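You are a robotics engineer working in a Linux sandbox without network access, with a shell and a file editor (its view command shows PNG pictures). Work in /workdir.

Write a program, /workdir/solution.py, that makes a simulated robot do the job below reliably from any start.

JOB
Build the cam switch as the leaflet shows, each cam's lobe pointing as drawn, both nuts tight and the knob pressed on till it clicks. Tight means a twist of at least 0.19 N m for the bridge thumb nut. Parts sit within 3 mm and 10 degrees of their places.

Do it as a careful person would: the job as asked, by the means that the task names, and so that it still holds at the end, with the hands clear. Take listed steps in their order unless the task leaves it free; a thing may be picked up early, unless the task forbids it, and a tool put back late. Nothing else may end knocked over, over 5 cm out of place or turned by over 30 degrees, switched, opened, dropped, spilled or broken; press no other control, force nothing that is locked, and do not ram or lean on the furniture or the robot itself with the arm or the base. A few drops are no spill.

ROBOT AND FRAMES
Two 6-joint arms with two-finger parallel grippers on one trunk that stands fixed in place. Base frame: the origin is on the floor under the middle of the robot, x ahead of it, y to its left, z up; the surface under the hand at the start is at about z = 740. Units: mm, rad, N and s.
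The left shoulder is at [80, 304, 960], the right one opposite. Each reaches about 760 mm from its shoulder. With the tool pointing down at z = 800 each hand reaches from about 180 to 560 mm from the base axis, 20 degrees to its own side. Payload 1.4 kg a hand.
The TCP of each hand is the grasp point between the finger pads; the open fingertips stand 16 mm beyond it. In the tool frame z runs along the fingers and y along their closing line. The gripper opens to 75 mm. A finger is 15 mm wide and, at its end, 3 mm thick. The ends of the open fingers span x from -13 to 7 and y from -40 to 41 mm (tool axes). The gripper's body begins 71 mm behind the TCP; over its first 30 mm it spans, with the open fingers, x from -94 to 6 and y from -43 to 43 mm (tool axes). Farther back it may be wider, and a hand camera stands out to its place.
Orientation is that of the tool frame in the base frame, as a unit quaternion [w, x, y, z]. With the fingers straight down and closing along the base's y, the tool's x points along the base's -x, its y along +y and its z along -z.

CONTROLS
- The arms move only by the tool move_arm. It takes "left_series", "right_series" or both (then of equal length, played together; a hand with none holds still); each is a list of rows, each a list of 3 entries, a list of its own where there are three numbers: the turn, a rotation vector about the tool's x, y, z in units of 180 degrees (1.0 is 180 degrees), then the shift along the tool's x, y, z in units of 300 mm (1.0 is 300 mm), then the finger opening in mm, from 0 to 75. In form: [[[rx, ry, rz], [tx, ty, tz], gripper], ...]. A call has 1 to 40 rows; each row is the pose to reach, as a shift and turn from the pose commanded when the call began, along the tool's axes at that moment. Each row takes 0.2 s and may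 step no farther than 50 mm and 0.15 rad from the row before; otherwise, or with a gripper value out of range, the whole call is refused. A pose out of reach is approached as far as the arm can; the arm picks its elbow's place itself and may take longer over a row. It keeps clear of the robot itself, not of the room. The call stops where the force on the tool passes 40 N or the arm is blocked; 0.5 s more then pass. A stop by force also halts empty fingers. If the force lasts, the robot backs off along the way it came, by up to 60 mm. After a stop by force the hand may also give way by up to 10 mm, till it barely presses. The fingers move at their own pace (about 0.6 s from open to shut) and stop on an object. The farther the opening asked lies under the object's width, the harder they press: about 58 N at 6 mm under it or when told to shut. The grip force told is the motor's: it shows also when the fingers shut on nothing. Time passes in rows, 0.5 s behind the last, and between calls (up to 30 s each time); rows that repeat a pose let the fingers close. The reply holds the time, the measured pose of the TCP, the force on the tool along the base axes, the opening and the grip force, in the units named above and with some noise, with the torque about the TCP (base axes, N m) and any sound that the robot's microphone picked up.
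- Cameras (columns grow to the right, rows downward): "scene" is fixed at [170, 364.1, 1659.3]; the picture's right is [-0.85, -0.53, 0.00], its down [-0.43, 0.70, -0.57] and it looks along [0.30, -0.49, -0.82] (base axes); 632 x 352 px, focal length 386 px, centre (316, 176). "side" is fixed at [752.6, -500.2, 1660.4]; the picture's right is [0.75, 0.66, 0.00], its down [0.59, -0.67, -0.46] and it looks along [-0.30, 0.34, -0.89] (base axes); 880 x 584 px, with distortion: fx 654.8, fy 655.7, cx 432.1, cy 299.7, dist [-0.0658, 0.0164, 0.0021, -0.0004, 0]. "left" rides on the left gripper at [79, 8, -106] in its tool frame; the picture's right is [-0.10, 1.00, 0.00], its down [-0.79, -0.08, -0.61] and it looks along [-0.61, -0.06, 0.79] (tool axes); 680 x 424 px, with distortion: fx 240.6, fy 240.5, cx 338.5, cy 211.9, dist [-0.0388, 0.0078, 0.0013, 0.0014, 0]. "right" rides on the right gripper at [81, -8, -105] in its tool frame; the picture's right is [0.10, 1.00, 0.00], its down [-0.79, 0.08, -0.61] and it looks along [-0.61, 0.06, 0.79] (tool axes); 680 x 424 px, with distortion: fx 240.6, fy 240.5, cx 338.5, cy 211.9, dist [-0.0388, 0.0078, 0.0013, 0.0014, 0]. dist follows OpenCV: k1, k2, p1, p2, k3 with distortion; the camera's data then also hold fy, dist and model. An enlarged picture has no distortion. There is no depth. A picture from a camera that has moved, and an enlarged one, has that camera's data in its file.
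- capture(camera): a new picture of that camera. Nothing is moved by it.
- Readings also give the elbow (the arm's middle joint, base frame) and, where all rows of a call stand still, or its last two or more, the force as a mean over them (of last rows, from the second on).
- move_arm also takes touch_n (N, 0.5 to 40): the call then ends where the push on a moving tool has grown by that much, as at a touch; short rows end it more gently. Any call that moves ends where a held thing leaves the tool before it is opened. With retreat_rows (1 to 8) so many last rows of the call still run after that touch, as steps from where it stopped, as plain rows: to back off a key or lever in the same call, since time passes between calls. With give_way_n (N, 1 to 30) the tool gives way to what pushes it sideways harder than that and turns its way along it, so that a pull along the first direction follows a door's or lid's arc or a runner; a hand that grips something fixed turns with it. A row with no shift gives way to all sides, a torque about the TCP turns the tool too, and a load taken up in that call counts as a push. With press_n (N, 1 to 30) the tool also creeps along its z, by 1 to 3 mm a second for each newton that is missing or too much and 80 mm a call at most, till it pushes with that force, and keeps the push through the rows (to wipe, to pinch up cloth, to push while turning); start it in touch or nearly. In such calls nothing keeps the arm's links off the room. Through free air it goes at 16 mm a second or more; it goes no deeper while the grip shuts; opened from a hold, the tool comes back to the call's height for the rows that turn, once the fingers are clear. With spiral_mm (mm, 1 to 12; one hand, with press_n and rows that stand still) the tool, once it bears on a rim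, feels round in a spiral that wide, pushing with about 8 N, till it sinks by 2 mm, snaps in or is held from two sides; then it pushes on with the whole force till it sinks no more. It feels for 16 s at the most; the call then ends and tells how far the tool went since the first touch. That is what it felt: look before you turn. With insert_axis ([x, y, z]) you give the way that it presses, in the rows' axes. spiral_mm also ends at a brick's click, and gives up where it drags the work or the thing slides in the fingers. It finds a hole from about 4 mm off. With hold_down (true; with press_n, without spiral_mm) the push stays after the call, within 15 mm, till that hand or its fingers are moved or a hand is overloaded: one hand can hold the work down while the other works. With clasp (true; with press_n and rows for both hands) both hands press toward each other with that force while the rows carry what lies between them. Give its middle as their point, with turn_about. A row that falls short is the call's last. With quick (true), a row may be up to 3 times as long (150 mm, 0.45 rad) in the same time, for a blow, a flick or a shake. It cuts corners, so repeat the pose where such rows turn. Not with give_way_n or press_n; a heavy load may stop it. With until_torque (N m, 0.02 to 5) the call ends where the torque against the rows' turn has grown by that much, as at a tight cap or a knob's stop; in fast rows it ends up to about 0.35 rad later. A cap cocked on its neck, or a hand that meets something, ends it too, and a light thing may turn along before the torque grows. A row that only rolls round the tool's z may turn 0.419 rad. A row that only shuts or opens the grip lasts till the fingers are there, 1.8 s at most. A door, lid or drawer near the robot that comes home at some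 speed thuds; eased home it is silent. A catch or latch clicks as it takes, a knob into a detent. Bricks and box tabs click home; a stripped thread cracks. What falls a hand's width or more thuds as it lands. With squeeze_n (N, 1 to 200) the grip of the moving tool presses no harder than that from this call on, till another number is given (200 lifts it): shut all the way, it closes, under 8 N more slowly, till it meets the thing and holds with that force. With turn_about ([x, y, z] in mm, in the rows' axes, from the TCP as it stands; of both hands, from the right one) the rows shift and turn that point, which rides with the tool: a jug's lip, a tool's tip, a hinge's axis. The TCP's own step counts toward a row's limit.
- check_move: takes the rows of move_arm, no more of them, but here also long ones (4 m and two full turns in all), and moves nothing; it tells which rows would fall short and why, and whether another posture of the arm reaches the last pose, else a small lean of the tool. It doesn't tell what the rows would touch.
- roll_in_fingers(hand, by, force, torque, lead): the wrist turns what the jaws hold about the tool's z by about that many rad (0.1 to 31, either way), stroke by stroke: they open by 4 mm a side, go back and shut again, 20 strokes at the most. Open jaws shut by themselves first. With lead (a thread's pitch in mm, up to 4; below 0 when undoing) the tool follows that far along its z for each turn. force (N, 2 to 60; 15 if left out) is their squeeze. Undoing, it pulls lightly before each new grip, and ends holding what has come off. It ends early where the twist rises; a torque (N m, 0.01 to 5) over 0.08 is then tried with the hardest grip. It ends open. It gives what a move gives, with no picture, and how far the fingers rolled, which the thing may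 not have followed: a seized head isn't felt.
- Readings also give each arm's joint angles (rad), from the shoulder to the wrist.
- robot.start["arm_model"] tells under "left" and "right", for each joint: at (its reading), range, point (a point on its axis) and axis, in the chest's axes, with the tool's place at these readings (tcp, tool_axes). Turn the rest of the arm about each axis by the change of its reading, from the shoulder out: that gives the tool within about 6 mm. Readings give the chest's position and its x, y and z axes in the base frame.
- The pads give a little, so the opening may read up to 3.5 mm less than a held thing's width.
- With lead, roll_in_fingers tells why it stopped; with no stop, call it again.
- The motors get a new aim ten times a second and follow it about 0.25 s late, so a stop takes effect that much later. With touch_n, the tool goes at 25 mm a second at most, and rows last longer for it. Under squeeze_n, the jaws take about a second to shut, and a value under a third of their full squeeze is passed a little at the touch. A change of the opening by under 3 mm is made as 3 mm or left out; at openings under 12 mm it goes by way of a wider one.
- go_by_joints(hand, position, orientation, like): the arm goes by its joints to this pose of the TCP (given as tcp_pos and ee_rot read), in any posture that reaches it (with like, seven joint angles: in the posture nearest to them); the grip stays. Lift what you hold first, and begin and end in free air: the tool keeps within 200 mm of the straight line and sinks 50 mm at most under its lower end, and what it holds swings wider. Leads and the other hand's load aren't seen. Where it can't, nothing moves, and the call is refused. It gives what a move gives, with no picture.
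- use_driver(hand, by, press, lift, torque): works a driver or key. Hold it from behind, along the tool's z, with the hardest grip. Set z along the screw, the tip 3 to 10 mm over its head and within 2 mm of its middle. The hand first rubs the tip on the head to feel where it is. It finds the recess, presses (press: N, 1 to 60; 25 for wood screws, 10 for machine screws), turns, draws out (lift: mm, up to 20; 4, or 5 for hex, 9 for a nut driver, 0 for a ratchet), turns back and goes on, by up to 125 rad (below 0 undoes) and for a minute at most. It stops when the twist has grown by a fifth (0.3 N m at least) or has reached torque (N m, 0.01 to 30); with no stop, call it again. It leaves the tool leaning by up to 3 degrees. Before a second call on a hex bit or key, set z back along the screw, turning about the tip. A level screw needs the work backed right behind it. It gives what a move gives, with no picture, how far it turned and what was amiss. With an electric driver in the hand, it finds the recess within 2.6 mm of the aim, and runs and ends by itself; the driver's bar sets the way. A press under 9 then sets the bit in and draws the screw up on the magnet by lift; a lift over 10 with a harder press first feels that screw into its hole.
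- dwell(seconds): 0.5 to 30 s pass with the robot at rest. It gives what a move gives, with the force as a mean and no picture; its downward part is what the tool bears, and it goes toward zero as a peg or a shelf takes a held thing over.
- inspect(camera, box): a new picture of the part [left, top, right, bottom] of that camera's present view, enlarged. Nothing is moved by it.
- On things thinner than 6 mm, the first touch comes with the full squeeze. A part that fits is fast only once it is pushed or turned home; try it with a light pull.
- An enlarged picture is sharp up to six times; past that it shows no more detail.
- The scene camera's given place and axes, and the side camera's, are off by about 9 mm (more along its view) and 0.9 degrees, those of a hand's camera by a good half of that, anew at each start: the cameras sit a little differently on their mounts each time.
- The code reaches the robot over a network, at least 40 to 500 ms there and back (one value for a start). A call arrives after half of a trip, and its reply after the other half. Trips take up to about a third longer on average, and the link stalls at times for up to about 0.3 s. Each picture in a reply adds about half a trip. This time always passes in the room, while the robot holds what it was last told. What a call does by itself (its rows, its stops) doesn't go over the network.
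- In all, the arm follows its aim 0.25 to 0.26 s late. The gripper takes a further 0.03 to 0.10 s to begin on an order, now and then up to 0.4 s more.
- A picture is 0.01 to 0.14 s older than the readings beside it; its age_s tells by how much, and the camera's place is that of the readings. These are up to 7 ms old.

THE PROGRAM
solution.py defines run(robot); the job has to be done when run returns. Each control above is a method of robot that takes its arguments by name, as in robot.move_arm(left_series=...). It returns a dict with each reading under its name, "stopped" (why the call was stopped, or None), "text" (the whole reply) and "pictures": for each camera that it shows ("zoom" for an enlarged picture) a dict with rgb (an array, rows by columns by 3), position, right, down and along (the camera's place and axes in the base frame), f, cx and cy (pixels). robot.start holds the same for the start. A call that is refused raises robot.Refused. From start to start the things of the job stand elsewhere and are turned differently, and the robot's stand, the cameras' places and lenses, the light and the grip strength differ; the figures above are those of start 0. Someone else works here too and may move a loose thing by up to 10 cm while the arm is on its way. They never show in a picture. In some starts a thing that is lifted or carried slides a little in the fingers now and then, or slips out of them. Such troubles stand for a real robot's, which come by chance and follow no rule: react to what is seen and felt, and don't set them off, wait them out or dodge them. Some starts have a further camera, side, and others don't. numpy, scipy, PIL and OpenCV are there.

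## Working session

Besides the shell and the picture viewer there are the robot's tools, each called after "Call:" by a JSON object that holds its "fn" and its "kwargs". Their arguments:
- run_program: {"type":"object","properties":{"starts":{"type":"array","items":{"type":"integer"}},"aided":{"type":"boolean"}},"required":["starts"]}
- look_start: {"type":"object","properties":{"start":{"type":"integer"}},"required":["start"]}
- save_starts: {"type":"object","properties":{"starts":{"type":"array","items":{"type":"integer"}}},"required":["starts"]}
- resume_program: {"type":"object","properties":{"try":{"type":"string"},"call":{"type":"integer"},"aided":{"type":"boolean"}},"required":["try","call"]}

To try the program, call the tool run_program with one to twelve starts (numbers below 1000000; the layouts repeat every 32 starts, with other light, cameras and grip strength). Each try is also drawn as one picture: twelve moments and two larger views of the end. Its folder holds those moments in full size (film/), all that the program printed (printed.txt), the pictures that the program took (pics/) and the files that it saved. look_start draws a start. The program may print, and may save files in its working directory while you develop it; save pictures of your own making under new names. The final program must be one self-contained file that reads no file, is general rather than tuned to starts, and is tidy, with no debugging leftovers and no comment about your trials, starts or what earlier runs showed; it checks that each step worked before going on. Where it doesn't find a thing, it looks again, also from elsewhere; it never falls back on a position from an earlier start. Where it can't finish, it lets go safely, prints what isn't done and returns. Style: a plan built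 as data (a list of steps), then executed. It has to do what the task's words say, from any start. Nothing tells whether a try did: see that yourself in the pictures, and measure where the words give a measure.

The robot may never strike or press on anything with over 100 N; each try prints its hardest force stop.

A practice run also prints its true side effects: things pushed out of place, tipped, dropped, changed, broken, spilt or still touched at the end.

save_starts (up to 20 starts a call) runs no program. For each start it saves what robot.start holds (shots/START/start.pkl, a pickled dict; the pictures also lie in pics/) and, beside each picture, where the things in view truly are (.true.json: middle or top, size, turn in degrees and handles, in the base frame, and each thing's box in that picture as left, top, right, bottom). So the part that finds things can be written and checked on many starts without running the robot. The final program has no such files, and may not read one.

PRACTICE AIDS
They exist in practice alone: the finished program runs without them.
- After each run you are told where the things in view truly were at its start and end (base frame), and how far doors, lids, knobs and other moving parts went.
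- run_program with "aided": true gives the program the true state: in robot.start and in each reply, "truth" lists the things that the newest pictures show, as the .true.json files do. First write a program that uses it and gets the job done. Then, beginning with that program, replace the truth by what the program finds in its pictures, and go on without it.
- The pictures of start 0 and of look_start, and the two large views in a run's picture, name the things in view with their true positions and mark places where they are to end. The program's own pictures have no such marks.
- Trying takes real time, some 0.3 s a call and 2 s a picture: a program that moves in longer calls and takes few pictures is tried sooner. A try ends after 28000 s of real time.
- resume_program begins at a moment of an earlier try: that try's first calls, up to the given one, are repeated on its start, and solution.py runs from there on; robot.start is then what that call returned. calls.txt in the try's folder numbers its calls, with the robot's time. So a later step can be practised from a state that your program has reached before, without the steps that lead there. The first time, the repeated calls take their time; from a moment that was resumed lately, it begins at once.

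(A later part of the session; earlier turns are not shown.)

Call:
{"fn": "run_program", "kwargs": {"starts": [104,118,116,88,89,90,91,94,95,96,97,98]}}

```text
start 104: the program ran to its end; ended at 1883 s after 965 calls; force stops 0; side effects: none; picture: runs/037_start104/film.png
truly, at the start (base frame, mm): cam switch base middle [517.0, 92.0, 789.0], turned -104.0 degrees; fibre barrier middle [550.0, 383.0, 757.0], turned -90.0 degrees; lever switch middle [459.0, 451.0, 745.0], turned 111.0 degrees; red cam middle [436.0, -94.0, 756.0], turned -135.0 degrees; fibre barrier middle [550.0, 331.0, 757.0], turned -90.0 degrees; lever switch middle [547.0, 459.0, 745.0], turned 46.0 degrees; yellow cam middle [524.0, -151.0, 756.0], turned -99.0 degrees; fibre barrier middle [550.0, 279.0, 757.0], turned -90.0 degrees; lever switch middle [458.0, 274.0, 753.0], turned 123.0 degrees; blue cam middle [483.0, -261.0, 748.0], turned -23.0 degrees; fibre barrier middle [550.0, 227.0, 757.0], turned -90.0 degrees; lever switch middle [480.0, 229.0, 753.0], turned -90.0 degrees; white cam middle [543.0, -79.0, 756.0], turned 128.0 degrees; switch bridge middle [594.0, -240.0, 750.0], turned -16.0 degrees; bridge thumb nut middle [645.0, 382.0, 749.0], turned -51.0 degrees; bridge thumb nut middle [649.0, 286.0, 752.0], turned -89.0 degrees
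truly, at the end (base frame, mm): cam switch base middle [516.0, 92.0, 789.0], turned -105.0 degrees; fibre barrier middle [521.0, 108.0, 804.0], turned -105.0 degrees; lever switch middle [521.0, 110.0, 766.0], turned -104.0 degrees; red cam middle [517.0, 79.0, 764.0], turned -15.0 degrees; fibre barrier middle [521.0, 109.0, 789.0], turned -105.0 degrees; lever switch middle [521.0, 110.0, 812.0], turned -105.0 degrees; yellow cam middle [510.0, 80.0, 779.0], turned 166.0 degrees; fibre barrier middle [521.0, 109.0, 758.0], turned -104.0 degrees; lever switch middle [521.0, 110.0, 781.0], turned -105.0 degrees; blue cam middle [512.0, 76.0, 794.0], turned -105.0 degrees; fibre barrier middle [521.0, 109.0, 774.0], turned -105.0 degrees; lever switch middle [521.0, 110.0, 797.0], turned -104.0 degrees; white cam middle [509.0, 80.0, 810.0], turned 166.0 degrees; switch bridge middle [516.0, 91.0, 823.0], turned -105.0 degrees; bridge thumb nut middle [531.0, 146.0, 834.0], turned -97.0 degrees; bridge thumb nut middle [502.0, 38.0, 834.0], turned 18.0 degrees
The thumb nut holds against 0.43 N m.
Trying again: the thumb nut is no longer where it was seen.
Trying again: the thumb nut lies otherwise than it seemed.
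The thumb nut holds against 0.42 N m.
The knob has clicked home.
The cam switch is built.
real 4525 cpu 158 MB 225

start 118: the program ran to its end; ended at 1741 s after 965 calls; force stops 0; side effects: none; picture: runs/037_start118/film.png
truly, at the start (base frame, mm): cam switch base middle [492.0, -55.0, 789.0], turned -79.0 degrees; fibre barrier middle [550.0, 233.0, 757.0], turned -90.0 degrees; lever switch middle [500.0, 216.0, 753.0], turned 118.0 degrees; red cam middle [477.0, -223.0, 756.0], turned 0.0 degrees; fibre barrier middle [550.0, 181.0, 757.0], turned -90.0 degrees; lever switch middle [634.0, 296.0, 745.0], turned 85.0 degrees; yellow cam middle [445.0, -407.0, 748.0], turned 169.0 degrees; fibre barrier middle [550.0, 129.0, 757.0], turned -90.0 degrees; lever switch middle [431.0, 227.0, 752.0], turned -106.0 degrees; blue cam middle [479.0, -316.0, 756.0], turned 21.0 degrees; fibre barrier middle [550.0, 77.0, 757.0], turned -90.0 degrees; lever switch middle [480.0, 78.0, 753.0], turned -90.0 degrees; white cam middle [575.0, -244.0, 756.0], turned 34.0 degrees; switch bridge middle [562.0, -358.0, 752.0], turned 85.0 degrees; bridge thumb nut middle [509.0, 291.0, 747.0], turned 176.0 degrees; bridge thumb nut middle [654.0, 111.0, 752.0], turned -97.0 degrees
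truly, at the end (base frame, mm): cam switch base middle [494.0, -53.0, 789.0], turned -76.0 degrees; fibre barrier middle [490.0, -36.0, 804.0], turned -78.0 degrees; lever switch middle [489.0, -35.0, 797.0], turned -76.0 degrees; red cam middle [501.0, -64.0, 764.0], turned 14.0 degrees; fibre barrier middle [490.0, -36.0, 758.0], turned -75.0 degrees; lever switch middle [490.0, -35.0, 812.0], turned -76.0 degrees; yellow cam middle [494.0, -66.0, 779.0], turned -167.0 degrees; fibre barrier middle [490.0, -36.0, 774.0], turned -76.0 degrees; lever switch middle [489.0, -34.0, 766.0], turned -76.0 degrees; blue cam middle [498.0, -68.0, 794.0], turned -76.0 degrees; fibre barrier middle [490.0, -36.0, 789.0], turned -76.0 degrees; lever switch middle [490.0, -34.0, 781.0], turned -77.0 degrees; white cam middle [494.0, -66.0, 810.0], turned -167.0 degrees; switch bridge middle [494.0, -53.0, 823.0], turned -76.0 degrees; bridge thumb nut middle [481.0, 2.0, 834.0], turned 162.0 degrees; bridge thumb nut middle [507.0, -107.0, 834.0], turned 46.0 degrees
Trying again: the base is not where it was.
The thumb nut holds against 0.43 N m.
Trying again: the thumb nut is no longer where it was seen.
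Trying again: the thumb nut lies otherwise than it seemed.
The thumb nut holds against 0.41 N m.
Trying again: a place is out of the right arm's reach.
The knob has clicked home.
The cam switch is built.
real 4405 cpu 158 MB 272

start 116: the program ran to its end; ended at 1377 s after 722 calls; force stops 0; side effects: none; picture: runs/037_start116/film.png
truly, at the start (base frame, mm): cam switch base middle [486.0, -36.0, 789.0], turned -88.0 degrees; fibre barrier middle [550.0, 283.0, 757.0], turned -90.0 degrees; lever switch middle [466.0, 343.0, 745.0], turned 142.0 degrees; red cam middle [477.0, -173.0, 756.0], turned 0.0 degrees; fibre barrier middle [550.0, 231.0, 757.0], turned -90.0 degrees; lever switch middle [606.0, 299.0, 753.0], turned -44.0 degrees; yellow cam middle [531.0, -287.0, 756.0], turned 59.0 degrees; fibre barrier middle [550.0, 179.0, 757.0], turned -90.0 degrees; lever switch middle [426.0, 265.0, 749.0], turned 9.0 degrees; blue cam middle [463.0, -341.0, 752.0], turned 44.0 degrees; fibre barrier middle [550.0, 127.0, 757.0], turned -90.0 degrees; lever switch middle [480.0, 128.0, 753.0], turned -90.0 degrees; white cam middle [546.0, -220.0, 756.0], turned -148.0 degrees; switch bridge middle [660.0, -340.0, 744.0], turned 70.0 degrees; bridge thumb nut middle [673.0, 265.0, 747.0], turned -22.0 degrees; bridge thumb nut middle [643.0, 179.0, 751.0], turned 115.0 degrees
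truly, at the end (base frame, mm): cam switch base middle [486.0, -35.0, 789.0], turned -88.0 degrees; fibre barrier middle [485.0, -18.0, 789.0], turned -89.0 degrees; lever switch middle [485.0, -17.0, 766.0], turned -89.0 degrees; red cam middle [490.0, -48.0, 764.0], turned 1.0 degrees; fibre barrier middle [486.0, -18.0, 774.0], turned -88.0 degrees; lever switch middle [485.0, -17.0, 797.0], turned -88.0 degrees; yellow cam middle [483.0, -49.0, 779.0], turned -178.0 degrees; fibre barrier middle [485.0, -18.0, 758.0], turned -89.0 degrees; lever switch middle [485.0, -17.0, 812.0], turned -88.0 degrees; blue cam middle [487.0, -52.0, 794.0], turned -87.0 degrees; fibre barrier middle [486.0, -18.0, 804.0], turned -88.0 degrees; lever switch middle [485.0, -17.0, 781.0], turned -89.0 degrees; white cam middle [483.0, -48.0, 810.0], turned -180.0 degrees; switch bridge middle [348.0, 0.0, 744.0], turned -90.0 degrees; bridge thumb nut middle [673.0, 265.0, 747.0], turned -22.0 degrees; bridge thumb nut middle [643.0, 179.0, 751.0], turned 115.0 degrees
Trying again: there is no room to take the bridge.
Trying again: a place is out of the right arm's reach.
Trying again: there is no room to take the bridge.
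Trying again: there is no room to take the bridge.
Trying again: there is no room to take the bridge.
Trying again: there is no room to take the bridge.
Trying again: there is no room to take the bridge.
Trying again: there is no room to take the bridge.
Trying again: there is no room to take the bridge.
Trying again: there is no room to take the bridge.
Trying again: there is no room to take the bridge.
Trying again: there is no room to take the bridge.
Trying again: there is no room to take the bridge.
Trying again: there is no room to take the bridge.
Trying again: there is no room to take the bridge.
Trying again: there is no room to take the bridge.
Trying again: there is no room to take the bridge.
Trying again: there is no room to take the bridge.
Trying again: there is no room to take the bridge.
Trying again: there is no room to take the bridge.
Trying again: there is no room to take the bridge.
Trying again: there is no room to take the bridge.
Trying again: there is no room to take the bridge.
Trying again: there is no room to take the bridge.
Trying again: there is no room to take the bridge.
Trying again: there is no room to take the bridge.
Trying again: there is no room to take the bridge.
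Trying again: the fingers missed the bridge.
Trying again: the fingers missed the bridge.
Stopped: the bridge could not be fitted. Not done: bridge, thumb nut, thumb nut, knob
real 3054 cpu 327 MB 206

start 88: the program ran to its end; ended at 2145 s after 1008 calls; force stops 0; side effects: none; picture: runs/037_start88/film.png
truly, at the start (base frame, mm): cam switch base middle [529.0, 73.0, 789.0], turned -92.0 degrees; fibre barrier middle [550.0, 383.0, 757.0], turned -90.0 degrees; lever switch middle [440.0, 457.0, 745.0], turned -136.0 degrees; red cam middle [604.0, -126.0, 756.0], turned -4.0 degrees; fibre barrier middle [550.0, 331.0, 757.0], turned -90.0 degrees; lever switch middle [439.0, 394.0, 753.0], turned 64.0 degrees; yellow cam middle [477.0, -133.0, 756.0], turned 0.0 degrees; fibre barrier middle [550.0, 279.0, 757.0], turned -90.0 degrees; lever switch middle [431.0, 303.0, 752.0], turned 92.0 degrees; blue cam middle [444.0, -198.0, 756.0], turned -84.0 degrees; fibre barrier middle [550.0, 227.0, 757.0], turned -90.0 degrees; lever switch middle [480.0, 228.0, 753.0], turned -90.0 degrees; white cam middle [534.0, -93.0, 756.0], turned 133.0 degrees; switch bridge middle [576.0, -229.0, 752.0], turned 121.0 degrees; bridge thumb nut middle [634.0, 439.0, 747.0], turned -108.0 degrees; bridge thumb nut middle [605.0, 225.0, 755.0], turned -51.0 degrees
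truly, at the end (base frame, mm): cam switch base middle [529.0, 73.0, 789.0], turned -92.0 degrees; fibre barrier middle [530.0, 90.0, 804.0], turned 88.0 degrees; lever switch middle [530.0, 91.0, 797.0], turned -92.0 degrees; red cam middle [532.0, 60.0, 764.0], turned -3.0 degrees; fibre barrier middle [530.0, 90.0, 789.0], turned -92.0 degrees; lever switch middle [530.0, 92.0, 781.0], turned -93.0 degrees; yellow cam middle [525.0, 61.0, 779.0], turned 178.0 degrees; fibre barrier middle [530.0, 90.0, 758.0], turned -92.0 degrees; lever switch middle [530.0, 91.0, 766.0], turned -92.0 degrees; blue cam middle [528.0, 57.0, 794.0], turned -92.0 degrees; fibre barrier middle [530.0, 90.0, 774.0], turned -92.0 degrees; lever switch middle [530.0, 91.0, 812.0], turned -92.0 degrees; white cam middle [525.0, 60.0, 810.0], turned 177.0 degrees; switch bridge middle [529.0, 74.0, 823.0], turned -92.0 degrees; bridge thumb nut middle [527.0, 17.0, 834.0], turned 161.0 degrees; bridge thumb nut middle [532.0, 129.0, 834.0], turned -113.0 degrees
Trying again: the bridge is no longer where it was seen.
The thumb nut holds against 0.43 N m.
The thumb nut holds against 0.33 N m.
The knob has clicked home.
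The cam switch is built.
real 4902 cpu 174 MB 274

start 89: the program ran to its end; ended at 1736 s after 928 calls; force stops 0; side effects: none; picture: runs/037_start89/film.png
truly, at the start (base frame, mm): cam switch base middle [479.0, -83.0, 789.0], turned -105.0 degrees; fibre barrier middle [550.0, 233.0, 757.0], turned -90.0 degrees; lever switch middle [604.0, 207.0, 753.0], turned 150.0 degrees; red cam middle [477.0, -223.0, 756.0], turned 0.0 degrees; fibre barrier middle [550.0, 181.0, 757.0], turned -90.0 degrees; lever switch middle [493.0, 145.0, 753.0], turned 60.0 degrees; yellow cam middle [468.0, -392.0, 752.0], turned 118.0 degrees; fibre barrier middle [550.0, 129.0, 757.0], turned -90.0 degrees; lever switch middle [430.0, 162.0, 751.0], turned -80.0 degrees; blue cam middle [637.0, -430.0, 748.0], turned 121.0 degrees; fibre barrier middle [550.0, 77.0, 757.0], turned -90.0 degrees; lever switch middle [501.0, 84.0, 753.0], turned 152.0 degrees; white cam middle [555.0, -278.0, 756.0], turned 109.0 degrees; switch bridge middle [603.0, -285.0, 752.0], turned -90.0 degrees; bridge thumb nut middle [620.0, 307.0, 747.0], turned 108.0 degrees; bridge thumb nut middle [607.0, 135.0, 755.0], turned -10.0 degrees
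truly, at the end (base frame, mm): cam switch base middle [479.0, -82.0, 789.0], turned -105.0 degrees; fibre barrier middle [483.0, -66.0, 804.0], turned -105.0 degrees; lever switch middle [484.0, -65.0, 812.0], turned -106.0 degrees; red cam middle [479.0, -96.0, 764.0], turned -14.0 degrees; fibre barrier middle [483.0, -66.0, 789.0], turned -106.0 degrees; lever switch middle [484.0, -65.0, 781.0], turned -105.0 degrees; yellow cam middle [472.0, -94.0, 779.0], turned 165.0 degrees; fibre barrier middle [483.0, -66.0, 774.0], turned -106.0 degrees; lever switch middle [484.0, -65.0, 766.0], turned -104.0 degrees; blue cam middle [475.0, -98.0, 794.0], turned -105.0 degrees; fibre barrier middle [484.0, -66.0, 758.0], turned 77.0 degrees; lever switch middle [484.0, -65.0, 797.0], turned -105.0 degrees; white cam middle [472.0, -94.0, 810.0], turned 165.0 degrees; switch bridge middle [479.0, -83.0, 823.0], turned -105.0 degrees; bridge thumb nut middle [465.0, -137.0, 834.0], turned 51.0 degrees; bridge thumb nut middle [493.0, -28.0, 834.0], turned -68.0 degrees
The thumb nut holds against 0.39 N m.
The thumb nut holds against 0.43 N m.
The knob has clicked home.
The cam switch is built.
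real 4341 cpu 141 MB 206

start 90: the program ran to its end; ended at 1911 s after 1001 calls; force stops 0; side effects: none; picture: runs/037_start90/film.png
truly, at the start (base frame, mm): cam switch base middle [519.0, 108.0, 789.0], turned -94.0 degrees; fibre barrier middle [550.0, 383.0, 757.0], turned -90.0 degrees; lever switch middle [643.0, 295.0, 750.0], turned -29.0 degrees; red cam middle [477.0, -73.0, 756.0], turned 0.0 degrees; fibre barrier middle [550.0, 331.0, 757.0], turned -90.0 degrees; lever switch middle [609.0, 445.0, 745.0], turned -100.0 degrees; yellow cam middle [535.0, -277.0, 748.0], turned 56.0 degrees; fibre barrier middle [550.0, 279.0, 757.0], turned -90.0 degrees; lever switch middle [504.0, 286.0, 753.0], turned 17.0 degrees; blue cam middle [558.0, -190.0, 756.0], turned 156.0 degrees; fibre barrier middle [550.0, 227.0, 757.0], turned -90.0 degrees; lever switch middle [437.0, 287.0, 753.0], turned -20.0 degrees; white cam middle [548.0, -94.0, 756.0], turned 33.0 degrees; switch bridge middle [647.0, -222.0, 750.0], turned -66.0 degrees; bridge thumb nut middle [444.0, 455.0, 747.0], turned 146.0 degrees; bridge thumb nut middle [620.0, 232.0, 755.0], turned -39.0 degrees
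truly, at the end (base frame, mm): cam switch base middle [518.0, 108.0, 789.0], turned -94.0 degrees; fibre barrier middle [519.0, 126.0, 804.0], turned 86.0 degrees; lever switch middle [520.0, 127.0, 812.0], turned -93.0 degrees; red cam middle [521.0, 96.0, 764.0], turned -4.0 degrees; fibre barrier middle [520.0, 126.0, 758.0], turned -95.0 degrees; lever switch middle [519.0, 127.0, 797.0], turned -94.0 degrees; yellow cam middle [513.0, 96.0, 779.0], turned 176.0 degrees; fibre barrier middle [519.0, 126.0, 789.0], turned -95.0 degrees; lever switch middle [519.0, 127.0, 781.0], turned -95.0 degrees; blue cam middle [517.0, 92.0, 794.0], turned -94.0 degrees; fibre barrier middle [519.0, 125.0, 774.0], turned -95.0 degrees; lever switch middle [520.0, 127.0, 766.0], turned -95.0 degrees; white cam middle [513.0, 96.0, 810.0], turned 175.0 degrees; switch bridge middle [518.0, 109.0, 823.0], turned -94.0 degrees; bridge thumb nut middle [522.0, 164.0, 834.0], turned 68.0 degrees; bridge thumb nut middle [514.0, 53.0, 834.0], turned -101.0 degrees
Trying again: the base is not where it was.
Trying again: the switch cannot be made out in the hand.
The thumb nut holds against 0.45 N m.
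The thumb nut holds against 0.37 N m.
The knob has clicked home.
The cam switch is built.
real 4657 cpu 179 MB 276

start 91: the program ran to its end; ended at 2154 s after 927 calls; force stops 0; side effects: none; picture: runs/037_start91/film.png
truly, at the start (base frame, mm): cam switch base middle [510.0, -141.0, 789.0], turned -98.0 degrees; fibre barrier middle [550.0, 183.0, 757.0], turned -90.0 degrees; lever switch middle [668.0, 154.0, 745.0], turned -70.0 degrees; red cam middle [488.0, -305.0, 756.0], turned -77.0 degrees; fibre barrier middle [550.0, 131.0, 757.0], turned -90.0 degrees; lever switch middle [664.0, 247.0, 745.0], turned -34.0 degrees; yellow cam middle [529.0, -443.0, 752.0], turned -95.0 degrees; fibre barrier middle [550.0, 79.0, 757.0], turned -90.0 degrees; lever switch middle [480.0, 80.0, 753.0], turned -90.0 degrees; blue cam middle [437.0, -459.0, 748.0], turned -164.0 degrees; fibre barrier middle [550.0, 27.0, 757.0], turned -90.0 degrees; lever switch middle [427.0, 172.0, 750.0], turned -64.0 degrees; white cam middle [545.0, -302.0, 756.0], turned 94.0 degrees; switch bridge middle [575.0, -436.0, 751.0], turned -90.0 degrees; bridge thumb nut middle [440.0, 247.0, 747.0], turned 5.0 degrees; bridge thumb nut middle [609.0, 65.0, 755.0], turned -90.0 degrees
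truly, at the end (base frame, mm): cam switch base middle [509.0, -140.0, 789.0], turned -98.0 degrees; fibre barrier middle [511.0, -123.0, 774.0], turned -97.0 degrees; lever switch middle [511.0, -122.0, 812.0], turned -98.0 degrees; red cam middle [510.0, -154.0, 764.0], turned -8.0 degrees; fibre barrier middle [512.0, -123.0, 758.0], turned -97.0 degrees; lever switch middle [512.0, -123.0, 797.0], turned -98.0 degrees; yellow cam middle [504.0, -153.0, 779.0], turned 172.0 degrees; fibre barrier middle [511.0, -124.0, 789.0], turned -97.0 degrees; lever switch middle [512.0, -122.0, 766.0], turned -99.0 degrees; blue cam middle [507.0, -157.0, 794.0], turned -98.0 degrees; fibre barrier middle [511.0, -124.0, 804.0], turned -98.0 degrees; lever switch middle [512.0, -122.0, 781.0], turned -98.0 degrees; white cam middle [504.0, -153.0, 810.0], turned 172.0 degrees; switch bridge middle [509.0, -141.0, 823.0], turned -98.0 degrees; bridge thumb nut middle [517.0, -85.0, 834.0], turned 21.0 degrees; bridge thumb nut middle [501.0, -196.0, 834.0], turned -170.0 degrees
Trying again: the switch cannot be made out in the hand.
The thumb nut holds against 0.38 N m.
The thumb nut holds against 0.45 N m.
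The knob has clicked home.
The cam switch is built.
real 4763 cpu 148 MB 272

start 94: the program ran to its end; ended at 1677 s after 921 calls; force stops 0; side effects: none; picture: runs/037_start94/film.png
truly, at the start (base frame, mm): cam switch base middle [515.0, -44.0, 789.0], turned -91.0 degrees; fibre barrier middle [550.0, 283.0, 757.0], turned -90.0 degrees; lever switch middle [563.0, 353.0, 745.0], turned 26.0 degrees; red cam middle [476.0, -173.0, 756.0], turned 0.0 degrees; fibre barrier middle [550.0, 231.0, 757.0], turned -90.0 degrees; lever switch middle [480.0, 232.0, 753.0], turned -90.0 degrees; yellow cam middle [500.0, -233.0, 756.0], turned -177.0 degrees; fibre barrier middle [550.0, 179.0, 757.0], turned -90.0 degrees; lever switch middle [429.0, 284.0, 751.0], turned -118.0 degrees; blue cam middle [521.0, -316.0, 756.0], turned -157.0 degrees; fibre barrier middle [550.0, 127.0, 757.0], turned -90.0 degrees; lever switch middle [480.0, 128.0, 753.0], turned -90.0 degrees; white cam middle [540.0, -173.0, 756.0], turned 0.0 degrees; switch bridge middle [668.0, -300.0, 749.0], turned 164.0 degrees; bridge thumb nut middle [436.0, 197.0, 755.0], turned -137.0 degrees; bridge thumb nut middle [609.0, 148.0, 755.0], turned 57.0 degrees
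truly, at the end (base frame, mm): cam switch base middle [514.0, -44.0, 789.0], turned -91.0 degrees; fibre barrier middle [514.0, -27.0, 804.0], turned -90.0 degrees; lever switch middle [514.0, -25.0, 797.0], turned -91.0 degrees; red cam middle [518.0, -57.0, 764.0], turned 0.0 degrees; fibre barrier middle [515.0, -27.0, 758.0], turned -91.0 degrees; lever switch middle [514.0, -26.0, 781.0], turned -91.0 degrees; yellow cam middle [511.0, -57.0, 779.0], turned 179.0 degrees; fibre barrier middle [515.0, -27.0, 789.0], turned -91.0 degrees; lever switch middle [514.0, -26.0, 812.0], turned -91.0 degrees; blue cam middle [514.0, -60.0, 794.0], turned -90.0 degrees; fibre barrier middle [514.0, -27.0, 774.0], turned -91.0 degrees; lever switch middle [515.0, -25.0, 766.0], turned -91.0 degrees; white cam middle [511.0, -57.0, 810.0], turned -179.0 degrees; switch bridge middle [514.0, -44.0, 823.0], turned -90.0 degrees; bridge thumb nut middle [515.0, 12.0, 834.0], turned 150.0 degrees; bridge thumb nut middle [514.0, -100.0, 834.0], turned -157.0 degrees
Trying again: the left arm was stopped on its way.
The thumb nut holds against 0.41 N m.
The thumb nut holds against 0.51 N m.
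The knob has clicked home.
The cam switch is built.
real 4417 cpu 150 MB 276

start 95: the program ran to its end; ended at 1876 s after 965 calls; force stops 0; side effects: none; picture: runs/037_start95/film.png
truly, at the start (base frame, mm): cam switch base middle [550.0, -135.0, 789.0], turned -109.0 degrees; fibre barrier middle [550.0, 183.0, 757.0], turned -90.0 degrees; lever switch middle [608.0, 296.0, 745.0], turned -78.0 degrees; red cam middle [489.0, -283.0, 756.0], turned -180.0 degrees; fibre barrier middle [550.0, 131.0, 757.0], turned -90.0 degrees; lever switch middle [504.0, 91.0, 753.0], turned 103.0 degrees; yellow cam middle [535.0, -341.0, 756.0], turned 123.0 degrees; fibre barrier middle [550.0, 79.0, 757.0], turned -90.0 degrees; lever switch middle [430.0, 136.0, 751.0], turned 100.0 degrees; blue cam middle [474.0, -475.0, 748.0], turned -71.0 degrees; fibre barrier middle [550.0, 27.0, 757.0], turned -90.0 degrees; lever switch middle [503.0, 38.0, 753.0], turned 173.0 degrees; white cam middle [541.0, -273.0, 756.0], turned 0.0 degrees; switch bridge middle [603.0, -335.0, 752.0], turned -90.0 degrees; bridge thumb nut middle [601.0, 182.0, 755.0], turned -105.0 degrees; bridge thumb nut middle [622.0, 25.0, 755.0], turned -60.0 degrees
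truly, at the end (base frame, mm): cam switch base middle [550.0, -135.0, 789.0], turned -109.0 degrees; fibre barrier middle [556.0, -118.0, 804.0], turned -109.0 degrees; lever switch middle [556.0, -117.0, 812.0], turned -109.0 degrees; red cam middle [548.0, -148.0, 764.0], turned -20.0 degrees; fibre barrier middle [555.0, -119.0, 758.0], turned -107.0 degrees; lever switch middle [556.0, -117.0, 781.0], turned -109.0 degrees; yellow cam middle [542.0, -146.0, 779.0], turned 161.0 degrees; fibre barrier middle [556.0, -119.0, 774.0], turned -109.0 degrees; lever switch middle [556.0, -117.0, 766.0], turned -110.0 degrees; blue cam middle [544.0, -151.0, 794.0], turned -110.0 degrees; fibre barrier middle [556.0, -119.0, 789.0], turned -110.0 degrees; lever switch middle [556.0, -118.0, 797.0], turned -109.0 degrees; white cam middle [542.0, -146.0, 810.0], turned 161.0 degrees; switch bridge middle [549.0, -135.0, 823.0], turned -109.0 degrees; bridge thumb nut middle [568.0, -82.0, 834.0], turned -96.0 degrees; bridge thumb nut middle [531.0, -188.0, 834.0], turned -153.0 degrees
Trying again: the left arm was stopped on its way.
Trying again: the bridge is no longer where it was seen.
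The thumb nut holds against 0.50 N m.
The thumb nut holds against 0.44 N m.
The knob has clicked home.
The cam switch is built.
real 4534 cpu 154 MB 224

start 96: the program ran to its end; ended at 2079 s after 930 calls; force stops 0; side effects: none; picture: runs/037_start96/film.png
truly, at the start (base frame, mm): cam switch base middle [502.0, -123.0, 789.0], turned -94.0 degrees; fibre barrier middle [550.0, 183.0, 757.0], turned -90.0 degrees; lever switch middle [665.0, 189.0, 745.0], turned 38.0 degrees; red cam middle [474.0, -306.0, 756.0], turned -25.0 degrees; fibre barrier middle [550.0, 131.0, 757.0], turned -90.0 degrees; lever switch middle [665.0, 109.0, 745.0], turned -117.0 degrees; yellow cam middle [460.0, -427.0, 756.0], turned 31.0 degrees; fibre barrier middle [550.0, 79.0, 757.0], turned -90.0 degrees; lever switch middle [424.0, 190.0, 747.0], turned 0.0 degrees; blue cam middle [562.0, -442.0, 752.0], turned -124.0 degrees; fibre barrier middle [550.0, 27.0, 757.0], turned -90.0 degrees; lever switch middle [480.0, 28.0, 753.0], turned -90.0 degrees; white cam middle [541.0, -273.0, 756.0], turned 0.0 degrees; switch bridge middle [603.0, -335.0, 752.0], turned -90.0 degrees; bridge thumb nut middle [437.0, 256.0, 747.0], turned -125.0 degrees; bridge thumb nut middle [603.0, 58.0, 755.0], turned 118.0 degrees
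truly, at the end (base frame, mm): cam switch base middle [502.0, -123.0, 789.0], turned -94.0 degrees; fibre barrier middle [503.0, -107.0, 804.0], turned -94.0 degrees; lever switch middle [503.0, -105.0, 812.0], turned -94.0 degrees; red cam middle [504.0, -137.0, 764.0], turned -4.0 degrees; fibre barrier middle [503.0, -106.0, 758.0], turned 87.0 degrees; lever switch middle [503.0, -105.0, 797.0], turned -94.0 degrees; yellow cam middle [498.0, -136.0, 779.0], turned 176.0 degrees; fibre barrier middle [503.0, -106.0, 774.0], turned -94.0 degrees; lever switch middle [503.0, -105.0, 766.0], turned -94.0 degrees; blue cam middle [500.0, -140.0, 794.0], turned -94.0 degrees; fibre barrier middle [503.0, -107.0, 789.0], turned -94.0 degrees; lever switch middle [503.0, -105.0, 781.0], turned -94.0 degrees; white cam middle [498.0, -136.0, 810.0], turned 176.0 degrees; switch bridge middle [502.0, -123.0, 823.0], turned -94.0 degrees; bridge thumb nut middle [506.0, -67.0, 834.0], turned -170.0 degrees; bridge thumb nut middle [498.0, -179.0, 834.0], turned 69.0 degrees
Trying again: a place is out of the right arm's reach.
The thumb nut holds against 0.38 N m.
Trying again: the thumb nut is no longer where it was seen.
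The thumb nut holds against 0.39 N m.
The knob has clicked home.
The cam switch is built.
real 4518 cpu 147 MB 278

start 97: the program ran to its end; ended at 1832 s after 975 calls; force stops 0; side effects: none; picture: runs/037_start97/film.png
truly, at the start (base frame, mm): cam switch base middle [502.0, 37.0, 789.0], turned -55.0 degrees; fibre barrier middle [550.0, 333.0, 757.0], turned -90.0 degrees; lever switch middle [605.0, 326.0, 753.0], turned -173.0 degrees; red cam middle [474.0, -138.0, 756.0], turned 69.0 degrees; fibre barrier middle [550.0, 281.0, 757.0], turned -90.0 degrees; lever switch middle [647.0, 388.0, 745.0], turned -29.0 degrees; yellow cam middle [484.0, -226.0, 756.0], turned 119.0 degrees; fibre barrier middle [550.0, 229.0, 757.0], turned -90.0 degrees; lever switch middle [645.0, 193.0, 750.0], turned 132.0 degrees; blue cam middle [537.0, -310.0, 748.0], turned 146.0 degrees; fibre barrier middle [550.0, 177.0, 757.0], turned -90.0 degrees; lever switch middle [467.0, 202.0, 753.0], turned 160.0 degrees; white cam middle [541.0, -123.0, 756.0], turned 0.0 degrees; switch bridge middle [606.0, -195.0, 752.0], turned -176.0 degrees; bridge thumb nut middle [482.0, 386.0, 747.0], turned 71.0 degrees; bridge thumb nut middle [594.0, 190.0, 755.0], turned 174.0 degrees
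truly, at the end (base frame, mm): cam switch base middle [502.0, 37.0, 789.0], turned -55.0 degrees; fibre barrier middle [492.0, 52.0, 789.0], turned -55.0 degrees; lever switch middle [491.0, 52.0, 781.0], turned -55.0 degrees; red cam middle [512.0, 29.0, 764.0], turned 36.0 degrees; fibre barrier middle [492.0, 51.0, 804.0], turned -56.0 degrees; lever switch middle [491.0, 53.0, 812.0], turned -54.0 degrees; yellow cam middle [506.0, 25.0, 779.0], turned -145.0 degrees; fibre barrier middle [492.0, 51.0, 774.0], turned -55.0 degrees; lever switch middle [491.0, 52.0, 797.0], turned -55.0 degrees; blue cam middle [511.0, 24.0, 794.0], turned -55.0 degrees; fibre barrier middle [492.0, 51.0, 758.0], turned -55.0 degrees; lever switch middle [491.0, 52.0, 766.0], turned -55.0 degrees; white cam middle [506.0, 25.0, 810.0], turned -146.0 degrees; switch bridge middle [502.0, 37.0, 823.0], turned -55.0 degrees; bridge thumb nut middle [470.0, 83.0, 834.0], turned -179.0 degrees; bridge thumb nut middle [534.0, -8.0, 834.0], turned 160.0 degrees
Trying again: the switch cannot be made out in the hand.
Trying again: the right arm was stopped on its way.
The thumb nut holds against 0.44 N m.
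The thumb nut holds against 0.37 N m.
The knob has clicked home.
The cam switch is built.
real 4516 cpu 151 MB 272

start 98: the program ran to its end; ended at 2435 s after 1179 calls; force stops 0; side effects: none; picture: runs/037_start98/film.png
truly, at the start (base frame, mm): cam switch base middle [487.0, 66.0, 789.0], turned -107.0 degrees; fibre barrier middle [550.0, 383.0, 757.0], turned -90.0 degrees; lever switch middle [488.0, 390.0, 753.0], turned -36.0 degrees; red cam middle [477.0, -73.0, 756.0], turned 0.0 degrees; fibre barrier middle [550.0, 331.0, 757.0], turned -90.0 degrees; lever switch middle [494.0, 459.0, 745.0], turned -130.0 degrees; yellow cam middle [477.0, -277.0, 748.0], turned 118.0 degrees; fibre barrier middle [550.0, 279.0, 757.0], turned -90.0 degrees; lever switch middle [480.0, 280.0, 753.0], turned -90.0 degrees; blue cam middle [542.0, -169.0, 756.0], turned 153.0 degrees; fibre barrier middle [550.0, 227.0, 757.0], turned -90.0 degrees; lever switch middle [480.0, 228.0, 753.0], turned -90.0 degrees; white cam middle [553.0, -102.0, 756.0], turned 66.0 degrees; switch bridge middle [603.0, -135.0, 752.0], turned -90.0 degrees; bridge thumb nut middle [634.0, 347.0, 755.0], turned -3.0 degrees; bridge thumb nut middle [426.0, 321.0, 751.0], turned 110.0 degrees
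truly, at the end (base frame, mm): cam switch base middle [486.0, 66.0, 789.0], turned -108.0 degrees; fibre barrier middle [492.0, 83.0, 774.0], turned 72.0 degrees; lever switch middle [492.0, 84.0, 812.0], turned -108.0 degrees; red cam middle [486.0, 53.0, 764.0], turned -18.0 degrees; fibre barrier middle [492.0, 83.0, 758.0], turned 73.0 degrees; lever switch middle [492.0, 84.0, 797.0], turned -108.0 degrees; yellow cam middle [479.0, 55.0, 779.0], turned 162.0 degrees; fibre barrier middle [491.0, 83.0, 804.0], turned -108.0 degrees; lever switch middle [492.0, 84.0, 766.0], turned -108.0 degrees; blue cam middle [481.0, 51.0, 794.0], turned -108.0 degrees; fibre barrier middle [491.0, 83.0, 789.0], turned -108.0 degrees; lever switch middle [492.0, 84.0, 781.0], turned -107.0 degrees; white cam middle [479.0, 55.0, 810.0], turned 164.0 degrees; switch bridge middle [486.0, 67.0, 823.0], turned -108.0 degrees; bridge thumb nut middle [469.0, 13.0, 834.0], turned -107.0 degrees; bridge thumb nut middle [504.0, 120.0, 834.0], turned -158.0 degrees
Trying again: the switch does not go over its posts.
Trying again: the switch does not go over its posts.
The thumb nut holds against 0.48 N m.
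The thumb nut holds against 0.37 N m.
The knob has clicked home.
The cam switch is built.
real 5899 cpu 178 MB 250
```

```bash
cd /workdir; grep -n -i "bridge" runs/037_start116/trace.txt | head -80; wc runs/037_start116/trace.txt
```

```text
487:[528 798] === step 12 bridge
488:[531 805] spot bridge [ 643.82 -339.05  753.  ] 0.82 True
489:[531 805] fetch bridge right [ inf 7.64] [ 656.62 -341.03  737.62] 1.2 49.48 60.0
491:[533 814] TROUBLE there is no room to take the bridge
492:[536 819] spot bridge [ 641.43 -342.4   753.  ] 0.73 True
493:[536 819] fetch bridge left [inf inf] [ 655.25 -340.01  738.33] 1.28 178.72 45.7
494:[537 819] spot bridge [ 467.57 -445.37  753.  ] 0.37 False
495:[538 819] spot bridge [ 647.13 -339.7   753.  ] 0.75 True
496:[538 819] fetch bridge left [inf inf] [ 655.12 -339.98  738.39] 1.29 178.71 45.7
497:[541 834] spot bridge [ 635.76 -334.9   753.  ] 0.72 True
498:[541 834] fetch bridge right [ inf 7.59] [ 651.28 -338.74  737.17] 1.28 41.83 60.0
500:[544 843] spot bridge [ 641.14 -342.3   753.  ] 0.72 True
501:[544 843] fetch bridge right [ inf 8.28] [ 655.22 -339.83  737.97] 1.25 49.71 60.0
503:[546 855] TROUBLE there is no room to take the bridge
504:[549 860] spot bridge [ 641.3  -342.75  753.  ] 0.73 True
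505:[549 860] fetch bridge right [ inf 9.43] [ 655.21 -340.14  738.26] 1.25 49.7 60.0
507:[551 871] TROUBLE there is no room to take the bridge
508:[554 876] spot bridge [ 641.5 -343.5  753. ] 0.73 True
509:[554 876] fetch bridge right [  inf 10.19] [ 654.63 -340.77  738.68] 1.32 49.81 60.0
511:[556 887] TROUBLE there is no room to take the bridge
512:[559 892] spot bridge [ 641.37 -342.07  753.  ] 0.73 True
513:[559 892] fetch bridge right [  inf 11.12] [ 654.89 -339.74  738.34] 1.28 49.76 60.0
515:[561 903] TROUBLE there is no room to take the bridge
516:[564 908] spot bridge [ 641.3  -343.58  753.  ] 0.73 True
517:[564 908] fetch bridge right [  inf 12.06] [ 655.07 -341.02  738.22] 1.27 49.73 60.0
519:[566 919] TROUBLE there is no room to take the bridge
520:[569 924] spot bridge [ 641.16 -342.61  753.  ] 0.73 True
521:[569 924] fetch bridge right [  inf 13.16] [ 655.13 -340.13  737.86] 1.22 49.66 60.0
523:[571 936] TROUBLE there is no room to take the bridge
524:[574 941] spot bridge [ 641.38 -343.19  753.  ] 0.73 True
525:[574 941] fetch bridge right [  inf 13.94] [ 654.96 -340.4   738.15] 1.26 49.72 60.0
527:[578 956] TROUBLE there is no room to take the bridge
528:[581 960] spot bridge [ 640.45 -342.67  753.  ] 0.72 True
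529:[581 960] fetch bridge right [  inf 14.83] [ 654.52 -340.22  737.8 ] 1.23 49.7 60.0
531:[583 972] TROUBLE there is no room to take the bridge
532:[586 977] spot bridge [ 640.86 -343.38  753.  ] 0.73 True
533:[586 977] fetch bridge right [  inf 15.82] [ 654.6  -340.76  738.13] 1.24 49.71 60.0
535:[588 989] TROUBLE there is no room to take the bridge
536:[591 994] spot bridge [ 640.55 -343.57  753.  ] 0.73 True
537:[591 994] fetch bridge right [  inf 16.76] [ 654.1  -340.83  738.37] 1.28 49.77 60.0
539:[593 1006] TROUBLE there is no room to take the bridge
540:[596 1011] spot bridge [ 640.37 -343.35  753.  ] 0.72 True
541:[596 1011] fetch bridge right [  inf 17.84] [ 654.24 -341.23  737.83] 1.19 49.67 60.0
543:[598 1022] TROUBLE there is no room to take the bridge
544:[601 1028] spot bridge [ 640.7  -342.38  753.  ] 0.73 True
545:[601 1028] fetch bridge right [  inf 18.65] [ 654.32 -339.91  738.21] 1.23 49.72 60.0
547:[603 1039] TROUBLE there is no room to take the bridge
548:[606 1044] spot bridge [ 641.25 -343.4   753.  ] 0.73 True
549:[606 1044] fetch bridge right [ inf 19.8] [ 654.77 -340.96  738.2 ] 1.25 49.7 60.0
551:[608 1056] TROUBLE there is no room to take the bridge
552:[611 1061] spot bridge [ 640.64 -343.32  753.  ] 0.73 True
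553:[611 1061] fetch bridge right [  inf 20.56] [ 654.26 -340.73  738.29] 1.29 49.77 60.0
555:[613 1072] TROUBLE there is no room to take the bridge
556:[616 1078] spot bridge [ 640.75 -342.39  753.  ] 0.72 True
557:[616 1078] fetch bridge right [  inf 21.62] [ 654.74 -339.47  738.03] 1.2 49.65 60.0
559:[618 1089] TROUBLE there is no room to take the bridge
560:[621 1094] spot bridge [ 639.95 -342.33  753.  ] 0.73 True
561:[621 1094] fetch bridge right [  inf 22.37] [ 653.96 -339.98  737.96] 1.25 49.72 60.0
563:[623 1107] TROUBLE there is no room to take the bridge
564:[626 1112] spot bridge [ 640.57 -343.54  753.  ] 0.74 True
565:[626 1112] fetch bridge right [  inf 23.36] [ 653.61 -340.92  738.79] 1.33 49.83 60.0
567:[628 1124] TROUBLE there is no room to take the bridge
568:[631 1130] spot bridge [ 640.25 -342.95  753.  ] 0.73 True
569:[631 1130] fetch bridge right [  inf 24.29] [ 654.42 -340.61  738.02] 1.25 49.72 60.0
571:[633 1142] TROUBLE there is no room to take the bridge
572:[636 1147] spot bridge [ 640.51 -343.01  753.  ] 0.73 True
573:[636 1147] fetch bridge right [  inf 25.21] [ 654.33 -340.22  737.89] 1.25 49.72 60.0
575:[638 1159] TROUBLE there is no room to take the bridge
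576:[641 1164] spot bridge [ 640.49 -343.06  753.  ] 0.73 True
577:[641 1164] fetch bridge right [  inf 26.22] [ 654.21 -340.19  738.35] 1.27 49.76 60.0
579:[643 1176] TROUBLE there is no room to take the bridge
580:[646 1182] spot bridge [ 640.29 -343.06  753.  ] 0.73 True
581:[646 1182] fetch bridge right [  inf 27.13] [ 654.38 -340.71  738.05] 1.24 49.72 60.0
583:[648 1193] TROUBLE there is no room to take the bridge
584:[651 1199] spot bridge [ 641.   -343.17  753.  ] 0.73 True
585:[651 1199] fetch bridge right [  inf 28.14] [ 654.5  -340.86  738.37] 1.23 49.7 60.0
587:[653 1211] TROUBLE there is no room to take the bridge
588:[658 1219] spot bridge [ 640.19 -343.32  753.  ] 0.73 True
589:[658 1219] fetch bridge right [  inf 28.96] [ 654.34 -340.79  737.77] 1.31 49.77 60.0
591:[660 1231] TROUBLE there is no room to take the bridge
  639  6847 36770 runs/037_start116/trace.txt
```

```bash
cd /workdir; cat src/70_grips.py
```

```text
# ---------------------------------------------------------------- choosing grips
# Every choice has a cost that stands for its risk; what cannot be done costs inf.

REST_SPOTS = [(345, y, TABLE) for y in (-170, 0, 170)]
REST_COST = 2.0
HOVER = 14.0
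MOST_LEAN = 52
LEAST_SLACK = 0.02
STROKE_STEP = 5  # degrees
TIP_CORNERS = np.array([(7, 0, 16), (-5, 0, 16)]) - PAD
WOBBLES = np.array([about(PAD, R) for R in (rx(0), rx(8), rx(-8), rz(10), rz(-10))])
WOBBLE_COSTS = np.array([0, 0.7, 0.7, 0.7, 0.7])


@cache
def gripper_points(opening):
    return gripper_shape(opening, True).samples(5, 5)


@cache
def assembly(count):
    """The base with the parts of the first so many steps on it. They have some play, so their edges count less."""
    shape = base_shape()
    for step in PLAN[:count]:
        shape.add(step.kind.shape, step.seat, 0.2)
    return shape


@cache
def skyline(count):
    return assembly(count).samples(9, np.array([2.5, 2.5, 1e3]))


def reach_cost(hand, tools, least_slack=LEAST_SLACK):
    cost = np.full(tools.shape[:-2], np.inf)
    upright = lean(tools) < MOST_LEAN
    slack = hand.slack(tools[upright])
    cost[upright] = np.where(slack > least_slack, np.maximum(0, 0.6 - 3 * slack), np.inf)
    return cost


def rise(tools, opening, floor):
    """How far tools have to rise to clear a floor; what lies farther from the tips keeps more distance."""
    local = gripper_points(round(opening))
    points = local @ tools[:, :3, :3].transpose(0, 2, 1) + tools[:, None, :3, 3]
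    return (floor(points) - points[..., 2] + 0.06 * (16 - local[:, 2])).max(1, initial=-np.inf)


def floor_round(hand, foot, surroundings):
    """The height to keep over, as a function of the place, near a part that has its foot there."""
    def floor(points):
        x, y, _ = np.moveaxis(np.abs(at(inv(hand.base), points)), -1, 0)
        base = BASE_HEIGHT + np.select([(x < 68) & (y < 28), (x < 75) & (y < 45)], [104, 16], -50)
        return np.maximum(foot[2] + surroundings(points - foot), base)
    return floor


def floor_at_base(points):
    """The same in the base's frame, with the posts left out."""
    return np.where((np.abs(points[..., :2]) < [85, 55]).all(-1), PLATE_TOP, CLUTTER)


def upward(tools):
    """The steepest way out of a grip: square to the closing line."""
    way = UP - tools[..., 2, 1, None] * tools[..., :3, 1]
    return way / np.maximum(norm(way, axis=-1, keepdims=True), 1e-6)


def grasps(hand, kind, T, tools, later, surroundings):
    """Rates tool poses, indexed [..., jaw, roll], for taking a part at pose T.

    Gives their costs, the poses raised clear of the floor, and the openings to come with."""
    floor = floor_round(hand, kind.foot(T), surroundings)
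    width, half, cost = (np.broadcast_to(data, tools.shape[:-2]).copy() for data in kind.jaw_data)
    cost += later + reach_cost(hand, tools) + np.maximum(0, lean(tools) - 25) / 50 + 1.5 * tools[..., 2, 1] ** 2
    cost[cost > np.sort(cost, axis=None)[:1200][-1]] = np.inf
    tools, openings = tools.copy(), width + 16
    for size in np.unique(width[np.isfinite(cost)]):
        some = np.isfinite(cost) & (width == size)
        way = upward(tools[some])
        shut, tight, roomy, wide = (rise(tools[some], size + 2 * gap, floor) / way[:, 2] for gap in (0, 4.5, 8, 12))
        lift = np.maximum(np.maximum(shut, tight) + 1, 0)
        tips = TIP_CORNERS @ tools[some][:, :3, :3].transpose(0, 2, 1) @ way[..., None]
        overlap = half[some] - lift - tips.min((1, 2))
        cost[some] += np.where(overlap > 2.5, 0.15 * np.maximum(0, 7 - overlap), np.inf)
        cost[some] += 0.6 * (roomy > lift) + 0.2 * (wide > lift) + 0.05 * np.maximum(0, lift - 4)
        openings[some] -= 7 * (roomy > lift)
        tools[some] = shifted(tools[some], way * (lift - np.clip(6.5 - overlap, 0, 2.5))[:, None])
    return cost, tools, openings


@cache
def rests_of(kind):
    """The poses in which a part may be set down on the table, and by how much it may lean there."""
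    rests = [(kind.lying(np.array(spot, float), yaw @ face), play) for spot in REST_SPOTS
             for yaw in rz(np.arange(0, 360, 30)) for face, play in kind.faces if play]
    return tuple(np.array(column) for column in zip(*rests))


@cache
def rest_costs(hand, kind):
    return np.array([grasps(hand, kind, T, T @ kind.grips, 0, bare_table)[0] for T in rests_of(kind)[0]])


def seatings(hand, number, grips, width, least_slack=LEAST_SLACK):
    """Rates grips for seating a step's part, with the part's face and the posts in sight.

    The least slack is that over the posts. Gives costs and the heights to let go at, by spin and grip."""
    step = PLAN[number]
    tools = step.seat @ step.kind.spins[:, None] @ grips
    cost = reach_cost(hand, hand.base @ tools)
    cost += reach_cost(hand, hand.base @ shifted(tools, UP * (step.travel + 2 * HOVER)), least_slack)
    edge_on = np.degrees(np.arccos(-tools[..., 2, :3] @ unit(PAD - hand.mount[:3, 3])))
    hiding = step.kind.radius + 35 - norm((tools @ hand.mount)[..., :2, 3] - step.seat[:2, 3], axis=-1)
    cost += np.maximum(0, lean(tools) - 20) / 25 + (np.maximum(0, edge_on - 60) + np.maximum(0, hiding)) / 8
    cost[cost > np.sort(cost, axis=None)[:400][-1]] = np.inf
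    some, drop = np.isfinite(cost), np.full(cost.shape, step.stop)
    for opening in (width + 2.5, width + 13):
        shape, low = gripper_shape(round(opening * 2) / 2, True), []
        for T in inv(tools[some]):
            enter, leave = shape.crossings(at(T, skyline(number)), T[:3, 2], 0.8)
            low.append(-np.min(enter, where=enter < leave, initial=np.inf))
        drop[some] = np.max([drop[some], low, rise(tools[some], opening, floor_at_base)], axis=0)
    return np.where(drop <= step.most_drop, cost + drop / 20, np.inf), drop


def best_stroke(hands, step, worth):
    """The hand and the run of grips with which it works a round part on its post best.

    The less lean the better; worth says how much a long turn counts against that."""
    angles, tilts, options = np.arange(75, -76, -STROKE_STEP), np.arange(0, 45, 3), []
    half = len(angles) // 2
    for hand in hands:
        seat = hand.base @ step.seat
        outward = heading(seat[:3, 3] - hand.chain.foot) - heading(seat[:3, 0])
        grips = pose([0, 0, 11.5], rz(angles) @ pointing(outward, tilts)[:, None]) @ pose(-PAD)
        free = np.minimum(*(hand.slack(shifted(seat, UP * height) @ grips) for height in (0, step.stop + 1))) > 0.04
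        free[:, half] &= hand.slack(shifted(seat, UP * (step.travel + HOVER)) @ grips[:, half]) > 0
        for tilt, run, count in zip(tilts, grips, np.cumprod((free & free[:, ::-1])[:, half:], 1).sum(1)):
            if count > 4:
                options.append((tilt / 25 + worth / count, hand, run[half - count + 1:half + count]))
    if not options:
        raise Trouble(f"the {step.kind.name} cannot be reached on its post")
    return min(options, key=lambda option: option[0])[1:]


class Route:
    """The cost that is left once a hand has a step's part in some grip, with rests on the table if need be."""

    def __init__(self, hands, number):
        self.hands, self.number, self.kind = hands, number, PLAN[number].kind
        kind, plays = self.kind, rests_of(self.kind)[1][:, None, None]
        self.seated, self.released, self.doubts, self.left = {}, {}, {}, {}
        for hand in hands:
            self.seated[hand] = np.array([seatings(hand, number, grips, width)[0].min(0)
                                          for grips, (width,) in zip(kind.grips, kind.jaw_data[0])])
            tipped = [np.where(abs(tip) <= plays, np.roll(rest_costs(hand, kind), tip // 6, -1) + abs(tip) / 40, np.inf)
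                      for tip in range(-24, 25, 6)]
            self.released[hand], self.doubts[hand] = np.min(tipped, axis=0), 0
        self.solve()

    def solve(self):
        """Works back from the seat, allowing one more rest each time."""
        self.from_rest = np.full(len(rests_of(self.kind)[0]), np.inf)
        for _ in range(5):
            for hand in self.hands:
                by_rest = (self.released[hand] + self.from_rest[:, None, None]).min(0)
                self.left[hand] = (np.minimum(self.seated[hand], by_rest) + self.doubts[hand])[self.kind.held_as]
            onward = [(rest_costs(hand, self.kind) + self.left[hand]).min((1, 2)) for hand in self.hands]
            self.from_rest = REST_COST + np.min(onward, axis=0)

    def doubt(self, hand):
        """Makes the hand's present grip and those like it dearer, so that no way is gone over and over."""
        grips = (self.kind.spins @ hand.grip)[:, None, None]
        apart = norm((grips - self.kind.grips) @ [*PAD, 1], axis=-1) / 20 + 4 * angles(self.kind.grips, grips)
        self.doubts[hand] += np.maximum(0, 1 - apart.min(0))
        self.solve()

    def grasp(self, hand, T, surroundings, tried, near=None):
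        """The best way to take the part at pose T, as (cost, tool pose, opening).

        It keeps away from the tool poses that were tried in vain, and close to the one given as near."""
        tools = (T @ self.kind.spins)[:, None, None, None] @ self.kind.grips @ WOBBLES[:, None, None]
        later = self.left[hand] + WOBBLE_COSTS[:, None, None] + (0 if near is None else 0.5 * angles(tools, near))
        for other in tried:
            apart = norm(tools[..., :3, 3] - other[:3, 3], axis=-1)
            later = later + np.maximum(0, 1 - 1.5 * angles(tools, other) - apart / 100)
        cost, tools, openings = grasps(hand, self.kind, T, tools, later, surroundings)
        best = np.unravel_index(cost.argmin(), cost.shape)
        return cost[best], tools[best], openings[best]

    def seating(self, hand):
        """The best way to seat the held part, as (cost, spin, height over the seat to let go at)."""
        cost, drop = seatings(hand, self.number, hand.grip[None], hand.width + 2, -0.05)
        return cost.min(), self.kind.spins[cost.argmin()], drop.flat[cost.argmin()]

    def resting(self, hand):
        """The best way to set the held part down, as (cost, tool pose, pose it will lie in).

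        Where none leads on to the seat, it is laid down anyhow."""
        kind, tool = self.kind, pose([345, hand.sign * 170, TABLE], pointing(0, 10))
        lift = max(TABLE - kind.lowest(tool @ inv(hand.grip)), *rise(tool[None], hand.width + 12, lambda points: TABLE))
        options = [(1e3, shifted(tool, UP * lift), None)]
        spun = kind.spins @ hand.grip
        grip = spun[np.argmax(np.abs(spun[:, 1, 1]))] if kind.round else hand.grip
        for rest, play, later in zip(*rests_of(kind), self.from_rest):
            if np.isfinite(later):
                tools = rest @ grip @ pose(PAD) @ pose(R=ry(np.arange(-play, play + 1, 6))) @ pose(-PAD)
                parts = tools @ inv(grip)
                tips = np.degrees(np.arccos(np.clip((parts @ inv(rest))[:, 2, 2], -1, 1)))
                tools = shifted(tools, np.outer([TABLE - kind.lowest(T) for T in parts], UP))
                fall = np.maximum(rise(tools, hand.width + 12, floor_round(hand, kind.foot(rest), bare_table)), 0)
                cost = later + reach_cost(hand, tools) + tips / 40 + np.maximum(0, lean(tools) - 25) / 50
                cost += np.where(fall < 8, np.maximum(fall - 3, 0) / 5, np.inf)
                options.append((cost.min(), shifted(tools, np.outer(fall, UP))[cost.argmin()], rest))
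        return min(options, key=lambda option: option[0])
```

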